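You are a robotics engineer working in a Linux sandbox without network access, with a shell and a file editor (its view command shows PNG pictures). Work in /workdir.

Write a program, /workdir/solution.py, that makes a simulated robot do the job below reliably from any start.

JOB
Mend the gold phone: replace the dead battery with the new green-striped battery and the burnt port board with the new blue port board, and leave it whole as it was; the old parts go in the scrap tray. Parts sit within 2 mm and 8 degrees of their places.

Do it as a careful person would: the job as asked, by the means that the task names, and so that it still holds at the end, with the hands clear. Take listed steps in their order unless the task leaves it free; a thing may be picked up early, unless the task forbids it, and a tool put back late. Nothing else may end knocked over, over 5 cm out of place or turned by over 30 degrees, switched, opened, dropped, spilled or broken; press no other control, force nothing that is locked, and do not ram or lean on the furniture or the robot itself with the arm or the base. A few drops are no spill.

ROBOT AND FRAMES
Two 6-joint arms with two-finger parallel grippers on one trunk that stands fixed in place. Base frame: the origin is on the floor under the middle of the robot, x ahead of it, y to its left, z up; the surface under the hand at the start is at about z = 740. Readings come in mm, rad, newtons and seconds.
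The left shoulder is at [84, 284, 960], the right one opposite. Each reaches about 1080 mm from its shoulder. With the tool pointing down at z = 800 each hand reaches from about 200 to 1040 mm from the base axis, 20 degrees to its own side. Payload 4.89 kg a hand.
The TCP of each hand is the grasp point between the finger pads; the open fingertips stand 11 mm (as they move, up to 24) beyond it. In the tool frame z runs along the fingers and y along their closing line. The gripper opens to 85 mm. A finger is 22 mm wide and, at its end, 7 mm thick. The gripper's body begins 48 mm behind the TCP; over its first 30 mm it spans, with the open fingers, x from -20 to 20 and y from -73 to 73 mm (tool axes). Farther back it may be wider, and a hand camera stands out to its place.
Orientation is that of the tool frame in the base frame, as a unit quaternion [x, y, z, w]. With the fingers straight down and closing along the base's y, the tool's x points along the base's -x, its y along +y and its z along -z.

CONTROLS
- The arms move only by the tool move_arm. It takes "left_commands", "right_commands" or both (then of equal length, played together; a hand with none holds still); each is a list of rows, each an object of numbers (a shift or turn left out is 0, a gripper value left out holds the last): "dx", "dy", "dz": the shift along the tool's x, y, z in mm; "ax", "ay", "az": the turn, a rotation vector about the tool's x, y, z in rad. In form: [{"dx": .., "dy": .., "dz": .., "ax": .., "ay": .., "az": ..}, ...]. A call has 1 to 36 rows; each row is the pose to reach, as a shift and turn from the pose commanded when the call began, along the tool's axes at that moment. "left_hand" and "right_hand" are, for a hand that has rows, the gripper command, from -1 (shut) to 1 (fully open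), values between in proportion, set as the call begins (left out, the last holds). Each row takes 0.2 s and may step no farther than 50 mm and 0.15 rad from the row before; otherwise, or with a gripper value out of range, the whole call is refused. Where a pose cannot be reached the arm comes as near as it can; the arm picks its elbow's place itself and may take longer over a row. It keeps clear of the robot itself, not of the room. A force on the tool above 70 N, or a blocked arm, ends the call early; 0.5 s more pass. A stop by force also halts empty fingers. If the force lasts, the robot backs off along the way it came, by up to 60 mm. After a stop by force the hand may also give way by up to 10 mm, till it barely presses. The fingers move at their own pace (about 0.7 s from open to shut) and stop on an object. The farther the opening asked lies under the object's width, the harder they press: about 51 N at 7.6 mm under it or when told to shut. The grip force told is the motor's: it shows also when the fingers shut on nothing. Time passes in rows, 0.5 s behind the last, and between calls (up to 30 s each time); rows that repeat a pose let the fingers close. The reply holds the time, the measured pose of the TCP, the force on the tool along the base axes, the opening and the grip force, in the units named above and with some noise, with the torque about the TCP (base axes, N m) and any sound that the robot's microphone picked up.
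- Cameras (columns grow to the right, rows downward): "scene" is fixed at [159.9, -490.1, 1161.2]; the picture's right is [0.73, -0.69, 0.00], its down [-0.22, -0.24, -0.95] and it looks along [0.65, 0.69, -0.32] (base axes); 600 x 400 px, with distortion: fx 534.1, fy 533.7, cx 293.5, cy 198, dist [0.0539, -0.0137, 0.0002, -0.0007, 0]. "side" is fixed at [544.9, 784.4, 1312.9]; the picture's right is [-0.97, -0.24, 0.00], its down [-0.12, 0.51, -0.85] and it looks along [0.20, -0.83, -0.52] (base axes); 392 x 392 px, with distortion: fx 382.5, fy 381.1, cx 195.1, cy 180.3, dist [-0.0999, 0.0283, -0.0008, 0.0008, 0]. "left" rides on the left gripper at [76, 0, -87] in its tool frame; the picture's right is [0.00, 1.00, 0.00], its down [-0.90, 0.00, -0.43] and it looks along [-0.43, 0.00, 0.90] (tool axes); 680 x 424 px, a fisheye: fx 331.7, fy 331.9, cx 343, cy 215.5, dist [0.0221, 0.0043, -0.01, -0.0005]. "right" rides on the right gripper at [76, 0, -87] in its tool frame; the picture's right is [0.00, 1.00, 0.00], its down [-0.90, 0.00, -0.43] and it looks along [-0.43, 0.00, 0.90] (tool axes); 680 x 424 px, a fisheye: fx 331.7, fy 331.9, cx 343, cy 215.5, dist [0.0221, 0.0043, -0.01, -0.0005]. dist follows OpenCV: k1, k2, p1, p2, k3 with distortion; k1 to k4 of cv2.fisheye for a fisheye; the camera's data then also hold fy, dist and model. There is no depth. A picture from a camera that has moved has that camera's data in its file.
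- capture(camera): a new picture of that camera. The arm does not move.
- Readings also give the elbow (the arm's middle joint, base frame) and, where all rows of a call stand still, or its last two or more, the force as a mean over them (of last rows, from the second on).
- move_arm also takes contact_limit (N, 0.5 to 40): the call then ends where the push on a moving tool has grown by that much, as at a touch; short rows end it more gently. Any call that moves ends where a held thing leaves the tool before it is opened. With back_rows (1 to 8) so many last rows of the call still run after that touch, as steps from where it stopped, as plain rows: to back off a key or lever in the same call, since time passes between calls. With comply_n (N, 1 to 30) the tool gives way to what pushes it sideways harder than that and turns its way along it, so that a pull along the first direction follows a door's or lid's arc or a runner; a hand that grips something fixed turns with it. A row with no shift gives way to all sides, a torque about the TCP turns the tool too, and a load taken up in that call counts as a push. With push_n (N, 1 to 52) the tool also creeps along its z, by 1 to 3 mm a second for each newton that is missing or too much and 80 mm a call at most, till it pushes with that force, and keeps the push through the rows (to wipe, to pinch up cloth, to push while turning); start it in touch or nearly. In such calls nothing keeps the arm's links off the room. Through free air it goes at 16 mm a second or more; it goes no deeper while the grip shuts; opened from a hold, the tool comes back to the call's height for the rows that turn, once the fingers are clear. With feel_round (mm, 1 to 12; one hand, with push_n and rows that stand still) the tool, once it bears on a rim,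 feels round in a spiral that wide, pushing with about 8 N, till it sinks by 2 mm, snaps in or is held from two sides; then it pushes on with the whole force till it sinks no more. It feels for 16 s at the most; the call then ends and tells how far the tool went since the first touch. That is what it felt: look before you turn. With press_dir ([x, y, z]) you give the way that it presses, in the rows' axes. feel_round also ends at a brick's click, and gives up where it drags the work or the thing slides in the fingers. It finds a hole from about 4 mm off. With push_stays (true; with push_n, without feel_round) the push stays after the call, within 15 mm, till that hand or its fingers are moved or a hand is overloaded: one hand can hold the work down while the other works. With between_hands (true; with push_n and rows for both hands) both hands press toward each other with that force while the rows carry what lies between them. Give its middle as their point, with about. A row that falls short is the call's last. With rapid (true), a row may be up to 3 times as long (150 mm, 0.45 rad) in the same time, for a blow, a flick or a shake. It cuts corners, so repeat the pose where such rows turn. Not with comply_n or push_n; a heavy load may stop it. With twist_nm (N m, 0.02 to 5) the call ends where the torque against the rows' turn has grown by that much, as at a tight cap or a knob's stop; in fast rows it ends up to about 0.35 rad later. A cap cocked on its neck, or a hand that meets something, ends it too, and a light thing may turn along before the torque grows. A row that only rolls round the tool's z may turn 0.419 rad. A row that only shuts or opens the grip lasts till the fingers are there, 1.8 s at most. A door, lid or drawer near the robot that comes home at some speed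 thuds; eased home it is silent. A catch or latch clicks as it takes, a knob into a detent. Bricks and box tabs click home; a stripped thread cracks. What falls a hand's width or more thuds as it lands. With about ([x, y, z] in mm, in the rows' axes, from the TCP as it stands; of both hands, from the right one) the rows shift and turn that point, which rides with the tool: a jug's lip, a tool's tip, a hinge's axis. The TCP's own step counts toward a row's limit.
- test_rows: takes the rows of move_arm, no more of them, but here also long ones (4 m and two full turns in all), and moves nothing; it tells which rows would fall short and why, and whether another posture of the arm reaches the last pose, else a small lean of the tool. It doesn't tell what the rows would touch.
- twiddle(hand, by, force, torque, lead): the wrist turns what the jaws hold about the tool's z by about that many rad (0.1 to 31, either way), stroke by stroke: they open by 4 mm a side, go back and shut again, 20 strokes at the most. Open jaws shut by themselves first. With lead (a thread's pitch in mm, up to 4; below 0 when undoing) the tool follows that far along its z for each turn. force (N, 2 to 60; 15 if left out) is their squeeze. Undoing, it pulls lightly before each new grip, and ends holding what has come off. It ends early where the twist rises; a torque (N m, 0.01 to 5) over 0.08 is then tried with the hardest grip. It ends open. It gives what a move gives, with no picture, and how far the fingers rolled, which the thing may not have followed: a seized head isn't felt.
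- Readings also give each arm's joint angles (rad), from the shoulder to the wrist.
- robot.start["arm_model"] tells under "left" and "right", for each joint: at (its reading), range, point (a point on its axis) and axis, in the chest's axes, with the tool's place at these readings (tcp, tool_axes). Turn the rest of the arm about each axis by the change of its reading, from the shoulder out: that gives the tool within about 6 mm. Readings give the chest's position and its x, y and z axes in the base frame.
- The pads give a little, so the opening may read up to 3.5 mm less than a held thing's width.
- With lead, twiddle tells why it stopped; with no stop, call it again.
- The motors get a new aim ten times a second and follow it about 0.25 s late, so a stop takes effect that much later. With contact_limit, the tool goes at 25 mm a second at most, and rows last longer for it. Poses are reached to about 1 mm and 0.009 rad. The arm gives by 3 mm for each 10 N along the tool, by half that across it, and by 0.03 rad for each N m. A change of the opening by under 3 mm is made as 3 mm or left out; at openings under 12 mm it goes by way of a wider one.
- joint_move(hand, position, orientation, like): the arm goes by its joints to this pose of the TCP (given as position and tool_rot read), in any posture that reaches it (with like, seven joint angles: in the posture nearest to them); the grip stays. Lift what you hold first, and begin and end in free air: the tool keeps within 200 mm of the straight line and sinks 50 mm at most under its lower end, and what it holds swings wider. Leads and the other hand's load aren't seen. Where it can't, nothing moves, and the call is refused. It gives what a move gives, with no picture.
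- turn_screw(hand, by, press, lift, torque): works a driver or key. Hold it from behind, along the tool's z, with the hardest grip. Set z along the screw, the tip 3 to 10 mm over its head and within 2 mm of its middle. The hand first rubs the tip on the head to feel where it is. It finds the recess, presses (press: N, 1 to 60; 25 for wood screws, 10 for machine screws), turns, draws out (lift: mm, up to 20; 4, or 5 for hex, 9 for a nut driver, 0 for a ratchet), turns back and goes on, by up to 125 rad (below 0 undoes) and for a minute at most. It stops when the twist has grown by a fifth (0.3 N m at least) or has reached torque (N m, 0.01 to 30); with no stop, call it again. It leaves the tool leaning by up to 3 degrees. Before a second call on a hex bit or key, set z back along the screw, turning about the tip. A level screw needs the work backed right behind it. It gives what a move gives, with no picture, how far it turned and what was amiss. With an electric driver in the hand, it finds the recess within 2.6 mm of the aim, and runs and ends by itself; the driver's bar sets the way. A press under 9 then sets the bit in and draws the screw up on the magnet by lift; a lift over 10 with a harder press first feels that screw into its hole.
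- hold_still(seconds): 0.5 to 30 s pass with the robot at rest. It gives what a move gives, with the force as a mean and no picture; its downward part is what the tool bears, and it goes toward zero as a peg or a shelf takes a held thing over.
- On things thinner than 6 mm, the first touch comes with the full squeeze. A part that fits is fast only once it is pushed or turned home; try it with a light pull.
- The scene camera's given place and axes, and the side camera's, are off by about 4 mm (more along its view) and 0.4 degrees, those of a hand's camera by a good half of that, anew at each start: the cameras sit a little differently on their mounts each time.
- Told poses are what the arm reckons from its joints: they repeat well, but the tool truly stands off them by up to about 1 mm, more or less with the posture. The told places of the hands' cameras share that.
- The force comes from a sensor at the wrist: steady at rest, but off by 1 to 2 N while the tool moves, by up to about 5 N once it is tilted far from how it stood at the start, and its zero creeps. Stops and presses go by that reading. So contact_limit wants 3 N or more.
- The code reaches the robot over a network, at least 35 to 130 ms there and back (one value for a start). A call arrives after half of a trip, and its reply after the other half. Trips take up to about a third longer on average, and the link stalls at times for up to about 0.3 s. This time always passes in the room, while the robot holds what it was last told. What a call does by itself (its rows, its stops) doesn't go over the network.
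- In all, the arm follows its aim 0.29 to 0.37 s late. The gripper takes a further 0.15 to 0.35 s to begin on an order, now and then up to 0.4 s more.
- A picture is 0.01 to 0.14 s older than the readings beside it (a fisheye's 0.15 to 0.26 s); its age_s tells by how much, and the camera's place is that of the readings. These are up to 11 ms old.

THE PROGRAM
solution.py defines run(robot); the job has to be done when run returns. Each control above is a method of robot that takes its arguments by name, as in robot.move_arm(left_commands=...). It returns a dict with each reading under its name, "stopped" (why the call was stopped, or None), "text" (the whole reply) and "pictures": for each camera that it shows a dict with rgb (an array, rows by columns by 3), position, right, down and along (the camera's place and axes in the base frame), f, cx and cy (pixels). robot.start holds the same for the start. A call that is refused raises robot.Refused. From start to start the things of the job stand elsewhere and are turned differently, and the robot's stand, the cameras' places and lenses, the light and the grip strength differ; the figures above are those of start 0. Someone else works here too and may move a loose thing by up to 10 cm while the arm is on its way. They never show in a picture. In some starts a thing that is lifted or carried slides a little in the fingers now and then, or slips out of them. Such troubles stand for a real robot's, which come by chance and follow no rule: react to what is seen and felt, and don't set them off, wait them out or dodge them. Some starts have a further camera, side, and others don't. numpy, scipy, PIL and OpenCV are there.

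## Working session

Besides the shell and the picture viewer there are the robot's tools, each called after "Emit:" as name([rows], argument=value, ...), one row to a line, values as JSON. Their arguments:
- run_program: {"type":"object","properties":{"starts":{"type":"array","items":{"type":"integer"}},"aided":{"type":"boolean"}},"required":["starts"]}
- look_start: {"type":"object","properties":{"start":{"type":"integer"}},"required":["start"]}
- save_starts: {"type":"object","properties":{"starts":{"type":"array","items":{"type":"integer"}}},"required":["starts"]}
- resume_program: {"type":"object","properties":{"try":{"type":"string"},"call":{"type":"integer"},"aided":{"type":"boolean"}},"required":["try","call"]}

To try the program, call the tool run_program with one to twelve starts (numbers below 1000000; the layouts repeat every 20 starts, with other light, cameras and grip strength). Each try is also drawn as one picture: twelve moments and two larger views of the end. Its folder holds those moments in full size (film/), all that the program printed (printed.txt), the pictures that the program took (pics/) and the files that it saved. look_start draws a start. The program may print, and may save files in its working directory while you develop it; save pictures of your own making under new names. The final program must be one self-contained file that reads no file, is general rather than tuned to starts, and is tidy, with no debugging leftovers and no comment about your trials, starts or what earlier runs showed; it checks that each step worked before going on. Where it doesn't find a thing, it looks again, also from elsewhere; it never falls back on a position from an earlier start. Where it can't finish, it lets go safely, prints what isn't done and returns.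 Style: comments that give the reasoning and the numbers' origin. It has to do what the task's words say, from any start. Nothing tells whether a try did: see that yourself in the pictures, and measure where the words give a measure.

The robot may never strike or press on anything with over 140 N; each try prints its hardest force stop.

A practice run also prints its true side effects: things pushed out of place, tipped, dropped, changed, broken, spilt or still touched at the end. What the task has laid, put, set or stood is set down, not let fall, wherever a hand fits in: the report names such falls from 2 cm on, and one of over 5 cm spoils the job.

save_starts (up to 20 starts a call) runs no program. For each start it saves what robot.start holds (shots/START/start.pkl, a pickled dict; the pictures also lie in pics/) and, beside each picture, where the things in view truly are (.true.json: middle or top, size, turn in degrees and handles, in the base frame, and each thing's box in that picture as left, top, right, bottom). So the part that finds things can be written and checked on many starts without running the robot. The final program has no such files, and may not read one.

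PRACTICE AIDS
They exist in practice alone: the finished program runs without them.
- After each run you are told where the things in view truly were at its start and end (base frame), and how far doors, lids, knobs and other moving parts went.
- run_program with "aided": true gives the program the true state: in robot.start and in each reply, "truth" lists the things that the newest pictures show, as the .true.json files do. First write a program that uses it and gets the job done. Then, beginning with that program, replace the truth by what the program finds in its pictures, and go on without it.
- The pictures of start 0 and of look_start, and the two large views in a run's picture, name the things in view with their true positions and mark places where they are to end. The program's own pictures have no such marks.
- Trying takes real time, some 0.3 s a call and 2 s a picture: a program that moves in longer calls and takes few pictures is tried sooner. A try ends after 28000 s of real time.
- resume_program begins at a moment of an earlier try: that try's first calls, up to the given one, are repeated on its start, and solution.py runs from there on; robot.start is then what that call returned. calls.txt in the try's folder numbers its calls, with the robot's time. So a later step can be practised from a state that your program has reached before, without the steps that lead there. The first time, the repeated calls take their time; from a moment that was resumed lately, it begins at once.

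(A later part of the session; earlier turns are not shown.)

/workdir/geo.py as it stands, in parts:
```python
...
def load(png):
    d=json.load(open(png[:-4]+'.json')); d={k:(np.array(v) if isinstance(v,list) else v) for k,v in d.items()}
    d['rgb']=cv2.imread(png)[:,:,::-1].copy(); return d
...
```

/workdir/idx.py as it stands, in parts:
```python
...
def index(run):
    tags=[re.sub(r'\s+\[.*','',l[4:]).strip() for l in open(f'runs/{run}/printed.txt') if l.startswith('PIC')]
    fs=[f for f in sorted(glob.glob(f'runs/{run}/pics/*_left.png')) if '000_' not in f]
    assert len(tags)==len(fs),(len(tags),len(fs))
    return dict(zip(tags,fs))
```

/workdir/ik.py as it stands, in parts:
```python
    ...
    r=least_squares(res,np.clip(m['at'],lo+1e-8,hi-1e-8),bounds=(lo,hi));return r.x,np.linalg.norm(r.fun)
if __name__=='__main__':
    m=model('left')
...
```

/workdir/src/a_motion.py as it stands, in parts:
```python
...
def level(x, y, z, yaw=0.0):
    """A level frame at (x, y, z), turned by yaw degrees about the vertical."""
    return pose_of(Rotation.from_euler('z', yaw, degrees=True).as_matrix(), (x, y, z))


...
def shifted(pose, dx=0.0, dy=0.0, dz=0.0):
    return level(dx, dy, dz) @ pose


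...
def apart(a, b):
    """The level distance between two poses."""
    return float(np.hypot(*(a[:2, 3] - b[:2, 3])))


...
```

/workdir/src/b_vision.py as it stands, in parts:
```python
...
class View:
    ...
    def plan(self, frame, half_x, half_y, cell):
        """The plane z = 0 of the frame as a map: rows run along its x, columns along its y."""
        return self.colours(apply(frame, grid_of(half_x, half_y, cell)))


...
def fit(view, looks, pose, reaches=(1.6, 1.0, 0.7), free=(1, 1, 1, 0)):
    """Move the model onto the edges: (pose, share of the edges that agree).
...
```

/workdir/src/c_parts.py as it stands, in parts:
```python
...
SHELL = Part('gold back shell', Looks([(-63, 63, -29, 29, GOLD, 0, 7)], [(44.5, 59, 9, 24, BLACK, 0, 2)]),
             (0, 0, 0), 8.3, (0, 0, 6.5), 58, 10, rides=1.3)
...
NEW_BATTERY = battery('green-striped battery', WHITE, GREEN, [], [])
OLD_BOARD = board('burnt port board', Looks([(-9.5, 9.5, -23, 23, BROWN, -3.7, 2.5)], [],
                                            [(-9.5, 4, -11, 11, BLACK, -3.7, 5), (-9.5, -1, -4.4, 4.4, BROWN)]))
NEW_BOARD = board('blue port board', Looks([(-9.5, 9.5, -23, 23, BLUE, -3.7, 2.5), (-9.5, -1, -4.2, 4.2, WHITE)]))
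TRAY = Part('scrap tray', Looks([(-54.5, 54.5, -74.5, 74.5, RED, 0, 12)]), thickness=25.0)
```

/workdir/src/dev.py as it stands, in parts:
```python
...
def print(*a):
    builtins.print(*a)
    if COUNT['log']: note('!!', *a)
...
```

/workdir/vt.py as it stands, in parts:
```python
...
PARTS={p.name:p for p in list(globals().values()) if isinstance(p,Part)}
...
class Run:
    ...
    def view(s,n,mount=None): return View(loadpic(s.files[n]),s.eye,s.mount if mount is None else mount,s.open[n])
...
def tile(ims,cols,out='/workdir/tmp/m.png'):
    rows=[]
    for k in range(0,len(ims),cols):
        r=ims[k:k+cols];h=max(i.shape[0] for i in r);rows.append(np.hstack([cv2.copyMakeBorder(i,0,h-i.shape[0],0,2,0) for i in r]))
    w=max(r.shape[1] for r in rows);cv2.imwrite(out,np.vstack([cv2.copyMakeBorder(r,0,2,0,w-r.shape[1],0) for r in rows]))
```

```bash
cd /workdir && cat > n12.py <<'EOF'
from vt import *
import sys
# mean top views of each part, aligned by the fit
def tops(names):
    for name in names:
        r=Run(name);n=0;cand=None
        for l in r.lines:
            if l.startswith('PIC'): n=int(l.split()[1]);w=float(l.split()[2]);cand=None
            if l.startswith('felt') and w>80:
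                part=PARTS[l[5:l.index(' [')]];p=[float(x) for x in l.split('[')[1].split(']')[0].split()]
                if n in getattr(r,'used',()): continue
                k=r.lines.index(l)
                yaw=[float(x.split(',')[-1].strip(' ]')) for x in r.lines[k:k+3] if 'FIT hover' in x]
                if not yaw: continue
                built=apart(level(*p),r.phone@part.seat)<2.5
                if not built and part not in (NEW_BOARD,NEW_BATTERY): p[2]=r.phone[2,3]-31.3+part.thickness
                yield r,n,part,level(*p,yaw[0]),built
if __name__=='__main__':
    acc={}
    names=[os.path.basename(d) for d in sorted(glob.glob('runs/02[89]_*'))]
    for r,n,part,pose,built in tops(names):
        v=r.view(n);p,sh=fit(v,part.looks,pose)
        if sh<.5 or part is SHELL: continue
        key=(part.name,built if part is not NEW_BOARD else p[2,3]>750)
        z=-3.7 if 'board' in part.name and 'port' in part.name else 0
        acc.setdefault(key,[]).append(v.plan(shifted(p,dz=z),*(part.looks.half+3),0.1))
    import pickle;pickle.dump(acc,open('tmp/tops.pkl','wb'))
    print({k:len(v) for k,v in acc.items()})
EOF
python n12.py; cat > n13.py <<'EOF'
from vt import *
import pickle,sys
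acc=pickle.load(open('tmp/tops.pkl','rb'))
def draw(key,scale=2,gamma=.7):
    part=PARTS[key[0]];im=np.nanmean(acc[key],axis=0);im=np.nan_to_num(im)
    im=cv2.resize(im,None,fx=scale,fy=scale,interpolation=cv2.INTER_CUBIC)
    im=(255*(np.clip(im,0,255)/255)**gamma).astype(np.uint8)[::-1,::-1,::-1].copy()
    H,W=im.shape[:2];cell=.1/scale;hx,hy=part.looks.half+3
    px=lambda x,y:(int(round((W-1)/2-y/cell)),int(round((H-1)/2-x/cell)))
    for g in range(-int(hx),int(hx)+1):
        u,v=px(g,hy);cv2.line(im,(0,v),(10 if g%5==0 else 4,v),(0,255,255),1)
        if g%5==0: cv2.putText(im,str(g),(12,v+4),0,.35,(0,255,255),1)
    for g in range(-int(hy),int(hy)+1):
        u,v=px(hx,g);cv2.line(im,(u,0),(u,10 if g%5==0 else 4),(0,255,255),1)
        if g%5==0: cv2.putText(im,str(g),(u-8,22),0,.35,(0,255,255),1)
    for p in part.looks.points: cv2.circle(im,px(*p[:2]),1,(255,0,255),-1)
    return im
if __name__=='__main__':
    tile([draw(('blue port board',True)),draw(('burnt port board',True))],1)
EOF
python n13.py
```

```text
{('loudspeaker', True): 10, ('board guard', True): 10, ('steel retainer', True): 10, ('ribbon bridge', True): 10, ('dead battery', True): 10, ('buzzer motor', True): 10, ('burnt port board', True): 10, ('blue port board', np.True_): 8, ('buzzer motor', False): 8, ('green-striped battery', False): 12, ('ribbon bridge', False): 20, ('steel retainer', False): 8, ('board guard', False): 8, ('loudspeaker', False): 5, ('burnt port board', False): 5}
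```

View /workdir/tmp/m.png

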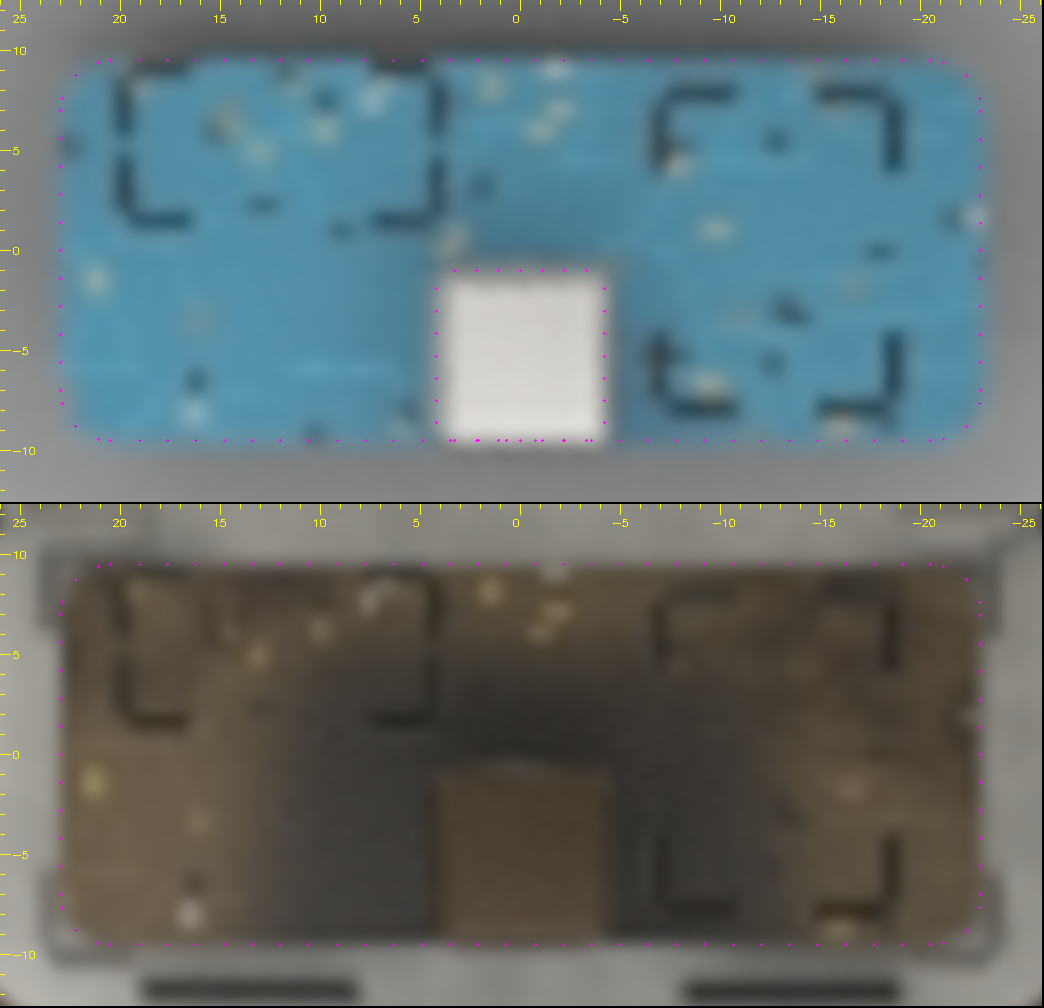

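```bash
cd /workdir && ls && wc -l src/*.py && cat src/a_motion.py src/dev.py
```

```text
base.py
build.sh
cal.py
crop.py
ed.py
geo.py
idx.py
ik.py
lg.sh
m1.py
m2.py
m3.py
m4.py
m5.py
m6.py
m7.py
m8.py
m9.py
main.py
mont.py
n1.py
n10.py
n11.py
n12.py
n13.py
n2.py
n3.py
n4.py
n5.py
n6.py
n7.py
n8.py
n9.py
old.py
ortho.py
pics
runs
shots
solution.py
src
start0
summ.py
t.py
tmp
tr.py
vt.py
  165 src/a_motion.py
  318 src/b_vision.py
   23 src/c_models.py
   72 src/c_parts.py
   19 src/cbase.py
   53 src/collect.py
  402 src/d_job.py
   25 src/dev.py
   26 src/exp.py
 1103 total
from collections import namedtuple

import cv2
import numpy as np
from scipy.optimize import least_squares
from scipy.spatial.transform import Rotation


class Mishap(Exception):
    """A step did not work this time."""


class Trouble(Exception):
    """A step did not work, and trying again has not helped."""


# ---------------------------------------------------------------- poses (4 x 4, mm)

def pose_of(rotation, position):
    pose = np.eye(4)
    pose[:3, :3], pose[:3, 3] = rotation, position
    return pose


def level(x, y, z, yaw=0.0):
    """A level frame at (x, y, z), turned by yaw degrees about the vertical."""
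    return pose_of(Rotation.from_euler('z', yaw, degrees=True).as_matrix(), (x, y, z))


def hand_axes(yaw, pitch=0.0):
    """Fingers down, closing along y; then leant by pitch toward +x and turned by yaw."""
    return Rotation.from_euler('ZY', (yaw, 180.0 - pitch), degrees=True).as_matrix()


def shifted(pose, dx=0.0, dy=0.0, dz=0.0):
    return level(dx, dy, dz) @ pose


def at_height(pose, z):
    return shifted(pose, dz=z - pose[2, 3])


def inverse(pose):
    return pose_of(pose[:3, :3].T, -pose[:3, :3].T @ pose[:3, 3])


def apply(pose, points):
    return np.asarray(points, float) @ pose[:3, :3].T + pose[:3, 3]


def yaw_of(pose):
    return float(np.degrees(np.arctan2(-pose[0, 1], pose[1, 1])))


def wrap(degrees):
    return (degrees + 180.0) % 360.0 - 180.0


def apart(a, b):
    """The level distance between two poses."""
    return float(np.hypot(*(a[:2, 3] - b[:2, 3])))


def alike(a, b, distance, degrees):
    return apart(a, b) < distance and abs(wrap(yaw_of(a) - yaw_of(b))) < degrees


def turn_of(pose):
    return Rotation.from_matrix(pose[:3, :3]).as_rotvec()


def between(a, b, share):
    turn = Rotation.from_rotvec(share * turn_of(inverse(a) @ b)).as_matrix()
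    return pose_of(a[:3, :3] @ turn, a[:3, 3] + share * (b[:3, 3] - a[:3, 3]))


def fingertips(opening):
    """How far the fingertips stand beyond the TCP: their linkage swings them out as they shut."""
    return float(np.interp(opening, (0, 10, 20, 35, 48, 58, 70, 85),
                           (23.4, 23.8, 23.7, 22.7, 21.0, 18.8, 15.9, 10.5)))


# ---------------------------------------------------------------- the arm

TOUCH = 'changed by as much as was asked'    # how a reply words a stop by contact_limit


class Arm:
    """One arm, driven to absolute poses.

    Rows count from the commanded pose, which is not reported. It is tracked in `aim`, and
    drawn toward the measured pose while the hand hangs free, which also works off friction.
    """

    def __init__(self, robot, side):
        self.robot, self.side = robot, side
        self.sounds = []
        self.bias = np.zeros(3)
        self._read(robot.hold_still(seconds=0.5))
        self.aim = self.pose.copy()
        self.foot = np.array(robot.start['arm_model'][side]['point'][0][:2], float)

    def _read(self, reply):
        rotation = Rotation.from_quat(reply[self.side + '_tool_rot']).as_matrix()
        self.pose = pose_of(rotation, reply[self.side + '_position'] - self.bias)
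        self.force = np.array(reply[self.side + '_wrist_force'], float)
        self.opening = reply[self.side + '_gripper_width']
        self.sounds += [line for line in reply['text'].splitlines() if line.startswith('heard')]

    @property
    def z(self):
        return self.pose[2, 3]

    def rebase(self, bias):
        """From now on take this much more off the position readings."""
        self.bias = self.bias + bias
        self.pose, self.aim = shifted(self.pose, *-bias), shifted(self.aim, *-bias)

    def heard(self, word):
        return any(word in line for line in self.sounds)

    def overreach(self, pose):
        """By how many mm the pose is too far out, and the level direction in which."""
        # By the arm model the wrist is 242 mm behind the TCP and gets 895 mm from the first axis.
        way = apply(pose, (0, 0, -242))[:2] - self.foot
        distance = np.linalg.norm(way)
        return distance - 875.0, way / distance

    def move(self, *goals, step=40.0, rest=0, opening=None, heed=0.4, **limits):
        """Go through the goals in straight lines; the reason if the call was stopped, else None.

        `heed` is the share of the remaining error that the next move makes up for; 0 in contact.
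        """
        path, last = [], self.aim
        for goal in goals:
            way = inverse(last) @ goal
            rows = int(np.ceil(max(np.linalg.norm(way[:3, 3]) / step,
                                   np.linalg.norm(turn_of(way)) / 0.14, 1e-6)))
            path += [between(last, goal, (i + 1) / rows) for i in range(rows)]
            last = goal
        path += [last] * rest
        if opening is not None:
            limits[self.side + '_hand'] = float(np.clip(opening / 42.5 - 1.0, -1.0, 1.0))
        for first in range(0, len(path), 36):
            leg = path[first:first + 36]
            rows = [dict(zip(('dx', 'dy', 'dz', 'ax', 'ay', 'az'),
                             map(float, (*way[:3, 3], *turn_of(way)))))
                    for way in (inverse(self.aim) @ pose for pose in leg)]
            reply = self.robot.move_arm(**{self.side + '_commands': rows}, **limits)
            self._read(reply)
            trace(self, reply, leg, limits)  # DEV
            if TOUCH in (reply['stopped'] or ''):
                # The commanded pose stays on its line, as far along as the tool got.
                line = leg[-1][:3, 3] - self.aim[:3, 3]
                share = (self.pose[:3, 3] - self.aim[:3, 3]) @ line / max(line @ line, 1e-9)
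                self.aim = between(self.aim, leg[-1], np.clip(share, 0.0, 1.0))
                return TOUCH
            if reply['stopped'] or 'out of reach' in reply['text']:
                self.aim = self.pose.copy()
                return reply['stopped'] or 'out of reach'
            self.aim = between(leg[-1], self.pose, heed)
        return None

    def set_opening(self, opening):
        return self.move(self.aim, opening=opening, rest=2, heed=0.0)


# DEV-BEGIN
import builtins
VERBOSE = False
np.set_printoptions(suppress=True, linewidth=200)
COUNT = dict(pic=0, log=None, t=0)
def note(*a):
    if COUNT['log'] is None: builtins.print(*a)
    else: builtins.print(*a, file=COUNT['log'], flush=True)
def print(*a):
    builtins.print(*a)
    if COUNT['log']: note('!!', *a)
def start_log(): COUNT['log'] = open('log.txt', 'w')
def trace(arm, reply, leg, limits):
    COUNT['t'] = reply.get('time')
    if VERBOSE or (reply['stopped'] and 'as was asked' not in reply['stopped']) or 'out of reach' in reply['text'] or 'thud' in reply['text']:
        note('    mv', reply.get('time'), np.round(leg[-1][:3, 3], 1), '->', reply[arm.side + '_position'], 'F', arm.force, 'w', arm.opening, limits, reply['stopped'] or '', [l for l in reply['text'].splitlines() if l.startswith('heard')])
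def log_picture(job):
    COUNT['pic'] += 1
    note('PIC', COUNT['pic'], job.arm.opening, np.round(job.arm.pose[:3, 3], 1), COUNT['t'])
def log_fit(tag, part, a, b, share):
    d = inverse(a) @ b
    note('   FIT', tag, '|', part.name, '|', np.round(d[:3, 3], 2), round(yaw_of(d), 2), round(share, 2), '| at', [round(float(v), 2) for v in (*a[:3, 3], yaw_of(a))])
# DEV-END
```

```bash
cd /workdir && cat src/b_vision.py
```

```text
# ---------------------------------------------------------------- seeing

def told_pose(picture):
    axes = np.column_stack([picture[key] for key in ('right', 'down', 'along')])
    return pose_of(Rotation.from_matrix(axes).as_matrix(), picture['position'])


def hand_eye(tools, cameras):
    """From pairs of told poses at several yaws: the camera's in the tool frame, and the tools' bias.

    The arm's readings and the camera's places may be reckoned from origins a millimetre or two
    apart. Only turning the hand tells that from an offset of the camera on the hand.
    """
    rows = np.vstack([np.hstack([camera[:3, :3], np.eye(3, 2)]) for camera in cameras])
    gaps = np.concatenate([(tool - camera)[:3, 3] for tool, camera in zip(tools, cameras)])
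    x = np.linalg.lstsq(rows, gaps, rcond=None)[0]
    turns = Rotation.from_matrix([(inverse(camera) @ tool)[:3, :3] for tool, camera in zip(tools, cameras)])
    return inverse(pose_of(turns.mean().as_matrix(), x[:3])), np.array([*x[3:], 0.0])


class View:
    """A hand camera's picture with the fingers blanked out (NaN).

    `eye` is the camera's told pose in the tool frame, `mount` its true pose in its told frame.
    """

    def __init__(self, picture, eye, mount, opening):
        self.picture = picture
        self.told = told_pose(picture)
        self.camera = self.told @ mount
        self.tool = self.told @ inverse(eye)
        self.rgb = np.array(picture['rgb'], np.float32)
        tip = fingertips(opening)
        # A finger as (half width, distance from its pad's face, z): pad, knuckle and outer link.
        finger = [(11, 1.5, tip), (11, 7, tip), (11, 1.5, tip - 37), (14, 16, tip - 20),
                  (20, 1.5, -48), (20, 36, tip - 42), (20, 50, -60)]
        for side in (-1, 1):
            corners = [(x, side * (opening / 2 + y), z) for half, y, z in finger for x in (-half, half)]
            outline = cv2.convexHull(np.int32(np.round(self.pixels(apply(self.tool, corners)).clip(-2e3, 2e3))))
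            cv2.fillConvexPoly(self.rgb, outline, (np.nan,) * 3)

    def pixels(self, points, camera=None):
        """Where points of the base frame show, by OpenCV's fisheye model."""
        lens = self.picture
        x, y, z = np.moveaxis(apply(inverse(self.camera if camera is None else camera), points), -1, 0)
        off_axis = np.hypot(x, y) + 1e-9
        angle = np.arctan2(off_axis, z)
        scale = angle * np.polyval([*lens['dist'][::-1], 1.0], angle ** 2) / off_axis
        scale[angle > 1.1] = 1e3    # beyond the lens's round field: send it off the picture
        return np.stack([lens['cx'] + lens['f'] * scale * x, lens['cy'] + lens['fy'] * scale * y], -1)

    def colours(self, grid):
        """The colours at a 2-D grid of points; NaN where they are out of view."""
        where = np.clip(self.pixels(grid), -1e4, 1e4).astype(np.float32)
        return cv2.remap(self.rgb, where[..., 0], where[..., 1], cv2.INTER_CUBIC, borderValue=(np.nan,) * 3)

    def plan(self, frame, half_x, half_y, cell):
        """The plane z = 0 of the frame as a map: rows run along its x, columns along its y."""
        return self.colours(apply(frame, grid_of(half_x, half_y, cell)))


def grid_of(half_x, half_y, cell):
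    x, y = (cell * np.arange(-round(half / cell), round(half / cell) + 1) for half in (half_x, half_y))
    return np.stack([*np.meshgrid(x, y, indexing='ij'), np.zeros((len(x), len(y)))], -1)


Patch = namedtuple('Patch', 'x0 x1 y0 y1 colour z corner', defaults=(0.0, 0.0))


def border_of(patch):
    """Points on a patch's border, each with its outward normal."""
    x0, x1, y0, y1, _, z, corner = patch
    centres = np.array([(x1 - corner, y0 + corner, z), (x1 - corner, y1 - corner, z),
                        (x0 + corner, y1 - corner, z), (x0 + corner, y0 + corner, z)], float)
    margin = 0.0 if corner else 0.9    # blur rounds a sharp corner over about 2 pixels
    for side, (a, b) in enumerate(zip(centres, np.roll(centres, -1, axis=0))):
        length = np.linalg.norm(b - a)
        places = []
        if length > 2 * margin:
            count = int(np.clip(length / 1.2, 3, 30))
            places += [(a + (b - a) * way / length, 0) for way in np.linspace(margin, length - margin, count)]
        if corner:
            places += [(b, angle) for angle in (15, 45, 75)]
        for centre, angle in places:
            normal = level(0, 0, 0, 90 * side + angle)[:3, 0]
            yield centre + corner * normal, normal


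class Looks:
    """A thing seen from above, as coloured rectangles with rounded corners, later ones on top.

    `solids` have side walls and make the outline; `prints` lie flat on them and have sharp
    borders; `stains` (text, speckles) only tint the template.
    """

    def __init__(self, solids, prints=(), stains=()):
        solids, prints, stains = ([Patch(*patch) for patch in kind] for kind in (solids, prints, stains))
        self.patches = solids + prints + stains
        self.half = np.abs([patch[:4] for patch in solids]).reshape(-1, 2, 2).max(axis=(0, 2))
        self.radius = float(np.hypot(*self.half))
        edges = [(*edge, patch in solids, patch) for patch in solids + prints for edge in border_of(patch)]
        points, normals, solid = (np.array([edge[i] for edge in edges]) for i in range(3))
        inside, outside = self.paint(points - 0.2 * normals), self.paint(points + 0.2 * normals)
        shows = np.isnan(outside[:, 0]) | (np.abs(outside - inside).sum(axis=1) > 40)
        self.points, self.normals, self.solid = points[shows], normals[shows], solid[shows]
        self.step = (outside - inside)[shows]    # NaN on the outline: any ground may lie there
        self.owner = [self.patches.index(e[3]) for e, k in zip(edges, shows) if k]  # DEV

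    def paint(self, points, ground=np.nan):
        colours = np.empty(points.shape, np.float32)
        colours[...] = ground
        x, y = points[..., 0], points[..., 1]
        for x0, x1, y0, y1, colour, _, corner in self.patches:
            beyond = np.hypot(x - np.clip(x, x0 + corner, x1 - corner), y - np.clip(y, y0 + corner, y1 - corner))
            colours[beyond <= corner] = colour
        return colours


def find_edges(view, looks, pose, reach):
    """Seek each edge of the model along its normal: (indices, offsets in mm, weights, how many were sought)."""
    points, normals = apply(pose, looks.points), looks.normals @ pose[:3, :3].T
    sight = view.camera[:3, 3] - points
    # A wall that faces the camera shows as a second edge; up to a slope of 0.08 it is too thin to matter.
    use = np.flatnonzero(~looks.solid | ((sight * normals).sum(axis=1) < 0.08 * sight[:, 2]))
    points, normals = points[use], normals[use]
    tick = 0.1
    offsets = tick * np.arange(-round(reach / tick) - 10, round(reach / tick) + 11)
    lines = points[:, None] + offsets[None, :, None] * normals[:, None]
    along = np.cross(normals, pose[:3, 2])[:, None]
    profile = np.mean([view.colours(lines + side * along) for side in (-0.4, 0.0, 0.4)], axis=0)
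    seen = np.isfinite(profile).all(axis=(1, 2))
    if not seen.any():
        return use[seen], np.zeros(0), np.zeros(0), len(use)
    sought, use, profile = max(seen.sum(), len(use) / 2), use[seen], profile[seen]
    # The slope is smoothed over 0.3 mm, about one pixel at the working distance.
    slope = np.gradient(cv2.GaussianBlur(profile, (19, 1), 0.3 / tick), tick, axis=1)[:, 10:-10]
    step = looks.step[use]
    known = ~np.isnan(step[:, 0])
    strength = np.linalg.norm(slope, axis=2)
    way = step[known] / np.linalg.norm(step[known], axis=1, keepdims=True)
    strength[known] = np.einsum('ijk,ik->ij', slope[known], way)
    offsets = offsets[10:-10]
    peaks = np.zeros_like(strength)
    middle = strength[:, 1:-1]
    peaks[:, 1:-1] = middle * ((middle > strength[:, :-2]) & (middle >= strength[:, 2:]))
    best = np.argmax(peaks * np.exp(-0.5 * (offsets / reach) ** 2), axis=1)
    rows = np.arange(len(use))
    height = peaks[rows, best]
    # Grain alone makes slopes of about 10 grey levels a mm.
    found = height > 14
    rows, best, height = rows[found], best[found], height[found]
    left, right = strength[rows, best - 1], strength[rows, best + 1]
    fine = 0.5 * tick * (left - right) / (left + right - 2 * height)
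    return use[found], offsets[best] + fine, np.minimum(height / 60, 1.0), sought


def fit(view, looks, pose, reaches=(1.6, 1.0, 0.7), free=(1, 1, 1, 0)):
    """Move the model onto the edges: (pose, share of the edges that agree).

    `free` tells whether it may slide along its x, along its y, turn in its plane, and rise or
    sink as far as its size in the picture asks for that.
    """
    for reach in reaches:
        index, offset, weight, sought = find_edges(view, looks, pose, reach)
        point, normal = looks.points[index], looks.normals[index]
        sight = point - apply(inverse(pose), view.camera[:3, 3])
        lever = free * np.column_stack([normal[:, :2], np.cross(point, normal)[:, 2] / looks.radius,
                                        (sight * normal).sum(axis=1) / -sight[:, 2]])
        # The small diagonal keeps a direction that no edge shows where it was.
        damping = np.diag((0.05, 0.05, 0.05, 0.002))
        change = np.zeros(4)
        for _ in range(8):
            miss = offset - lever @ change
            trust = weight / (1 + (miss / (0.25 * reach)) ** 2) ** 2
            change = np.linalg.solve(lever.T * trust @ lever + damping, lever.T * trust @ offset)
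        pose = pose @ level(change[0], change[1], change[3], np.degrees(change[2] / looks.radius))
    return pose, np.sum(np.abs(offset - lever @ change) < 0.4) / max(sought, 1)


def likeness(plan, templates):
    """The best normalised correlation with any of the templates (zero mean, one size) at each place."""
    rows, columns = templates[0].shape[:2]
    mean, square = (box(plan, -1, (columns, rows), anchor=(0, 0))[:1 - rows, :1 - columns]
                    for box in (cv2.boxFilter, cv2.sqrBoxFilter))
    spread = rows * columns * np.maximum(square - mean ** 2, 0.0).sum(axis=2)
    scores = []
    for template in templates:
        energy = np.sum(template ** 2)
        # Light and shade explain a contrast of 0.5 to 1.5 times the model's; beyond that the score falls.
        gain = np.clip(np.sqrt(spread / energy), 0.5, 1.5)
        scores.append(2 * cv2.matchTemplate(plan, template, cv2.TM_CCORR) / (gain * energy + spread / gain))
    return np.max(scores, axis=0)


def seek(view, looks, guess, reach, turn=180.0):
    """Match the model within reach mm and turn degrees of the guess: the likeliest poses, best first."""
    pixel = (view.camera[2, 3] - guess[2, 3]) / view.picture['f']
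    cell = max(pixel, min(looks.radius / 20, reach / 100))
    margin = 2.0 + 2 * cell
    half = reach + looks.radius + margin
    plan = view.plan(guess, half, half, cell)
    seen = np.isfinite(plan).all(axis=2)
    if not seen.any():
        return []
    plan[~seen] = usual = np.median(plan[seen], axis=0)
    plan = cv2.GaussianBlur(plan, (0, 0), 0.7)
    middle = (len(plan) - 1) / 2
    # The thing may lie on the mat, which fills most of any view, or on something grey or dark.
    grid = grid_of(*(looks.half + margin), cell)
    templates = [cv2.GaussianBlur(looks.paint(grid, ground), (0, 0), 0.9) for ground in (usual, GREY, BLACK)]
    templates = [template - template.mean(axis=(0, 1)) for template in templates]
    # From one angle to the next, the thing's ends move by 3 cells.
    steps = int(np.ceil(np.radians(turn) * looks.radius / (3 * cell)))
    hits = []
    for yaw in np.linspace(-turn, turn, 2 * steps + 1):
        turned = cv2.warpAffine(plan, cv2.getRotationMatrix2D((middle, middle), yaw, 1.0), seen.shape,
                                flags=cv2.INTER_LINEAR | cv2.WARP_INVERSE_MAP)
        score = likeness(turned, templates)
        x, y = (cell * (np.arange(count) - (count - 1) / 2) for count in score.shape)
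        score[np.hypot(x[:, None], y) > reach] = -1.0
        for _ in range(3):
            row, column = np.unravel_index(np.argmax(score), score.shape)
            hits.append((score[row, column], guess @ level(0, 0, 0, yaw) @ level(x[row], y[column], 0)))
            cv2.circle(score, (int(column), int(row)), int(looks.radius / cell), -1.0, cv2.FILLED)
    best = []
    for score, pose in sorted(hits, key=lambda hit: -hit[0]):
        if score > 0.15 and len(best) < 12 and not any(alike(pose, other, looks.half.min(), 30) for other in best):
            best.append(pose)
    return best


def resemblance(view, looks, pose):
    """How well what shows at this pose agrees with the model, up to 1: (in colour, in pattern)."""
    cell = max(0.4, looks.radius / 60)
    grid = grid_of(*looks.half, cell)
    plan, model = view.colours(apply(pose, grid)), looks.paint(grid)
    inside = cv2.erode(np.uint8(np.isfinite(model[..., 0])), np.ones((5, 5), np.uint8), borderValue=0) > 0
    use = inside & np.isfinite(plan[..., 0])
    if use.sum() < 0.4 * inside.sum():
        return 0.0, 0.0
    plan, model = plan[use], cv2.GaussianBlur(np.nan_to_num(model), (0, 0), 0.7)[use]
    # The model is dimmed or brightened as a whole; 15 % of error in a pixel is still a fair match.
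    gain = plan.sum(axis=1, keepdims=True) / model.sum(axis=1, keepdims=True)
    plain = len(looks.patches) == 1    # a plain thing is known by its hue, however it is shaded
    gain = np.clip(gain if plain else np.median(gain), 0.45, 1.5)
    error = np.linalg.norm(plan - gain * model, axis=1) / np.linalg.norm(plan + gain * model + 20, axis=1)
    # The pattern is what is left when light that changes evenly across the thing is taken out.
    x, y, _ = grid[use].T
    light = np.column_stack([np.ones_like(x), x, y, x * x, y * y])
    seen, meant = (each - light @ np.linalg.lstsq(light, each, rcond=None)[0] for each in (plan, model))
    pattern = np.sum(seen * meant) / (np.linalg.norm(seen) * np.linalg.norm(meant) + 1e-9)
    return np.mean(np.exp(-(error / 0.15) ** 2)), 1.0 if plain else pattern


def candidates(view, looks, guess, reach, turn=180.0, least_share=0.55):
    """The poses at which edges, colours and pattern all bear the model out, best first."""
    found = []
    for rough in [guess, *seek(view, looks, guess, reach, turn)]:
        pose, share = fit(view, looks, rough, (3.0, 1.6, 1.0, 0.7), free=(1, 1, 1, 1))
        colour, pattern = resemblance(view, looks, pose)
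        if share >= least_share and colour > 0.4 and pattern > 0.3:
            # Of two ways round that look alike, the one nearer the guess is to win.
            found.append((share + colour + pattern - 0.15 * abs(yaw_of(inverse(guess) @ pose)) / 180, pose))
        if share > least_share - .1 and pattern > .2: note('   cand', round(share, 2), round(colour, 2), round(pattern, 2), np.round(pose[:3, 3], 1), round(yaw_of(pose), 1))  # DEV
    return [pose for _, pose in sorted(found, key=lambda each: -each[0])]


def recognise(view, looks, guess, reach, turn=180.0):
    return next(iter(candidates(view, looks, guess, reach, turn)), None)


def edge_pixels(view, looks, pose):
    """The model's edges as found in the picture: (model points, pixels, unit normals there, weights)."""
    pose = fit(view, looks, pose)[0]
    index, offset, weight, _ = find_edges(view, looks, pose, 0.7)
    points, normals = looks.points[index], looks.normals[index]
    found = points + offset[:, None] * normals
    pixels = view.pixels(apply(pose, found))
    along = view.pixels(apply(pose, found + 0.1 * np.cross(normals, (0, 0, 1)))) - pixels
    across = along[:, ::-1] * (-1, 1) / np.linalg.norm(along, axis=1, keepdims=True)
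    return points, pixels, across, weight / (1 + (offset / 0.25) ** 2)


def calibrate(views, looks, poses, height):
    """The camera's mount and the thing's pose that explain all views at once.

    `poses` are the thing's poses as each view has them with the told mount, which is some
    millimetres off. The views differ in place, yaw and pitch, so that this error shows
    differently in each; the thing's height is known by touch.
    """
    start = at_height(poses[0], height)

    def model(x):
        return pose_of(Rotation.from_rotvec(x[3:6]).as_matrix(), x[:3]), start @ level(x[6], x[7], 0.0, x[8])

    def misses(x, edges):
        mount, pose = model(x)
        # The mount's stated scatter is about 3 mm and 0.005 rad. The edges of one view share
        # the error of the arm's pose, so each counts as good to 3 pixels only.
        terms = [x[:3] / 3, x[3:6] / 0.005]
        for view, (points, pixels, across, weight) in zip(views, edges):
            miss = view.pixels(apply(pose, points), view.told @ mount) - pixels
            terms.append(weight * (miss * across).sum(axis=1) / 3)
        return np.concatenate(terms)

    x = np.zeros(9)
    x[:3] = (inverse(views[0].told) @ views[0].camera)[:3, 3]
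    for _ in range(3):
        edges = [edge_pixels(view, looks, pose) for view, pose in zip(views, poses)]
        x = least_squares(misses, x, x_scale='jac', args=(edges,)).x
        mount, pose = model(x)
        for view in views:
            view.camera = view.told @ mount
        poses = [pose] * len(views)
    note('calibrate', np.round(x * (1, 1, 1, 100, 100, 100, 1, 1, 1), 2), 3 * np.median(np.abs(misses(x, edges))))  # DEV
    return mount, pose, np.median([fit(view, looks, pose, (0.7,), free=0)[1] for view in views])
```

```bash
cd /workdir && cat src/c_parts.py
```

```text
# ---------------------------------------------------------------- the phone's parts

BENCH = 740.0           # told; the touch on the phone corrects it
CRUISE = BENCH + 66     # TCP height at which fingertips and a held part clear jig and tray by 10 mm
FARTHEST = 800.0        # the leaflet stands behind the work, so looks are taken from no farther out

GOLD, BLACK, DARK, GREY = (195, 155, 85), (35, 35, 38), (62, 62, 62), (120, 120, 115)
WHITE, STEEL, ORANGE = (215, 218, 212), (165, 165, 155), (210, 145, 65)
GREEN, BLUE, BROWN, RED = (75, 155, 88), (60, 140, 180), (85, 72, 52), (150, 40, 38)


class Part:
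    """A part of this phone model. Its frame is the middle of its top, x toward the camera end.

    seat: its frame in that of the shell. thickness: how high it lies on a flat surface.
    pinch: (x, y, depth under its top) of the fingertips. width, gap: between the jaws, and
    how much wider they may stand in the phone. turn, lean: the hand's yaw and pitch against it.
    rides: how far over its seat it lies on its clips before it is pressed; 0 if it has none.
    """

    def __init__(self, name, looks, seat=(0, 0, 0), thickness=0.0, pinch=(0, 0, 0), width=0.0, gap=0.0,
                 turn=0.0, lean=0.0, rides=0.0):
        self.name, self.looks, self.seat, self.thickness = name, looks, level(*seat), thickness
        self.depth, self.width, self.opening, self.turn, self.rides = pinch[2], width, width + gap, turn, rides
        self.along = np.array((0, 1, 0, 0) if turn else (1, 0, 0, 0))    # the way that the pads run
        axes = hand_axes(turn, lean)
        # A leaning hand pinches with the lower corners of its pads, which are 22 mm wide.
        corner = (11 * np.sign(lean), 0, fingertips(width))
        self.grip = pose_of(axes, np.multiply(pinch, (1, 1, -1)) - axes @ corner)


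def battery(name, body, stripe, prints, stains):
    text = [(18, 22, -20, 3, GREY), (10, 14, -20, 3, GREY), (-14.5, -9, -19, 1, GREY)]
    looks = Looks([(-30, 30, -24, 24, body)], [(-29.7, -20, -23.7, 23.7, stripe), *prints],
                  [(30, 33, -15, -7, ORANGE), *text, *stains])
    return Part(name, looks, (-6, 0, -3.8), 4.7, (2, 0, 3.7), 48, 6)


def board(name, looks):
    # The plate is too thin to pinch, so the board is taken by its socket.
    return Part(name, looks, (-48.8, 0, -3.4), 4.9, (-5.2, -5, 3.7), 8.8, 5.2, turn=-90, lean=-10)


SHELL = Part('gold back shell', Looks([(-63, 63, -29, 29, GOLD, 0, 7)], [(44.5, 59, 9, 24, BLACK, 0, 2)]),
             (0, 0, 0), 8.3, (0, 0, 6.5), 58, 10, rides=1.3)
SPEAKER = Part('loudspeaker', Looks([(-8.5, 8.5, -23, 23, DARK, 0, 2.5)],
                                    [(-5, 5, 3.3, 19.3, STEEL, 0, 3.5), (-3.6, 3.6, 4.7, 17.9, DARK, 0, 2.2)],
                                    [(-1, 1.6, -19, -1, GREY)]),
               (-49, 0, -1.15), 5.5, (0, 0, 4.3), 46, 8, rides=1.3)
GUARD = Part('board guard', Looks([(-13.3, 0.3, -24, 24, DARK), (-13.3, 13.3, -24, 10.5, DARK)],
                                  [(0.7, 9.7, -20.3, -10.8, WHITE), (9, 10.2, -5.8, 7.2, GOLD),
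                                   (1.5, 10.2, -5.8, -4.6, GOLD), (1.5, 2.7, -5.8, 5.4, GOLD),
                                   (-3.2, 2.7, 4.2, 5.4, GOLD)],
                                  [(2.2, 8.2, -18.8, -12.3, GREY)]),
             (45, 0, -1.15), 5.5, (3.5, 0, 4.3), 48, 8, rides=1.3)
RETAINER = Part('steel retainer', Looks([(-4, 4, -22.5, 22.5, STEEL)],
                                        [(-3, -1, 19.5, 21.5, DARK, 0, 1), (-3, -1, -21.5, -19.5, DARK, 0, 1)]),
                (31.2, 1.4, -2.3), 4.5, (7.5, 0, 3.3), 45, 8, rides=1.3)
RIBBON = Part('ribbon bridge', Looks([(33.5, 40.5, -7, 7, DARK, -0.5), (-40.5, -33.5, -7, 7, DARK, -0.5),
                                      (-36.3, 36.3, -6.1, 6.1, ORANGE)], [],
                                     [(23.5, 26.5, -3, 3, WHITE), (26.5, 29.5, -1.6, 1.6, WHITE)]),
              (-6.3, 12, -3.0), 4.1, (0, -2.5, 3.7), 81, 4, turn=-90, lean=-15, rides=1.3)
MOTOR = Part('buzzer motor', Looks([(-7, 7, -5, 5, WHITE)], [(-2.9, 2.9, -2.9, 2.9, DARK)]),
             (-48.8, -12.8, -3.2), 4.1, (0, -3.5, 3.1), 14, 5, turn=-90)
OLD_BATTERY = battery('dead battery', DARK, GREY, [(-16.6, -8, -20.7, 2.7, WHITE)], [(-2, 6, -12, -4, RED)])
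NEW_BATTERY = battery('green-striped battery', WHITE, GREEN, [], [])
OLD_BOARD = board('burnt port board', Looks([(-9.5, 9.5, -23, 23, BROWN, -3.7, 2.5)], [],
                                            [(-9.5, 4, -11, 11, BLACK, -3.7, 5), (-9.5, -1, -4.4, 4.4, BROWN)]))
NEW_BOARD = board('blue port board', Looks([(-9.5, 9.5, -23, 23, BLUE, -3.7, 2.5), (-9.5, -1, -4.2, 4.2, WHITE)]))
TRAY = Part('scrap tray', Looks([(-54.5, 54.5, -74.5, 74.5, RED, 0, 12)]), thickness=25.0)
```

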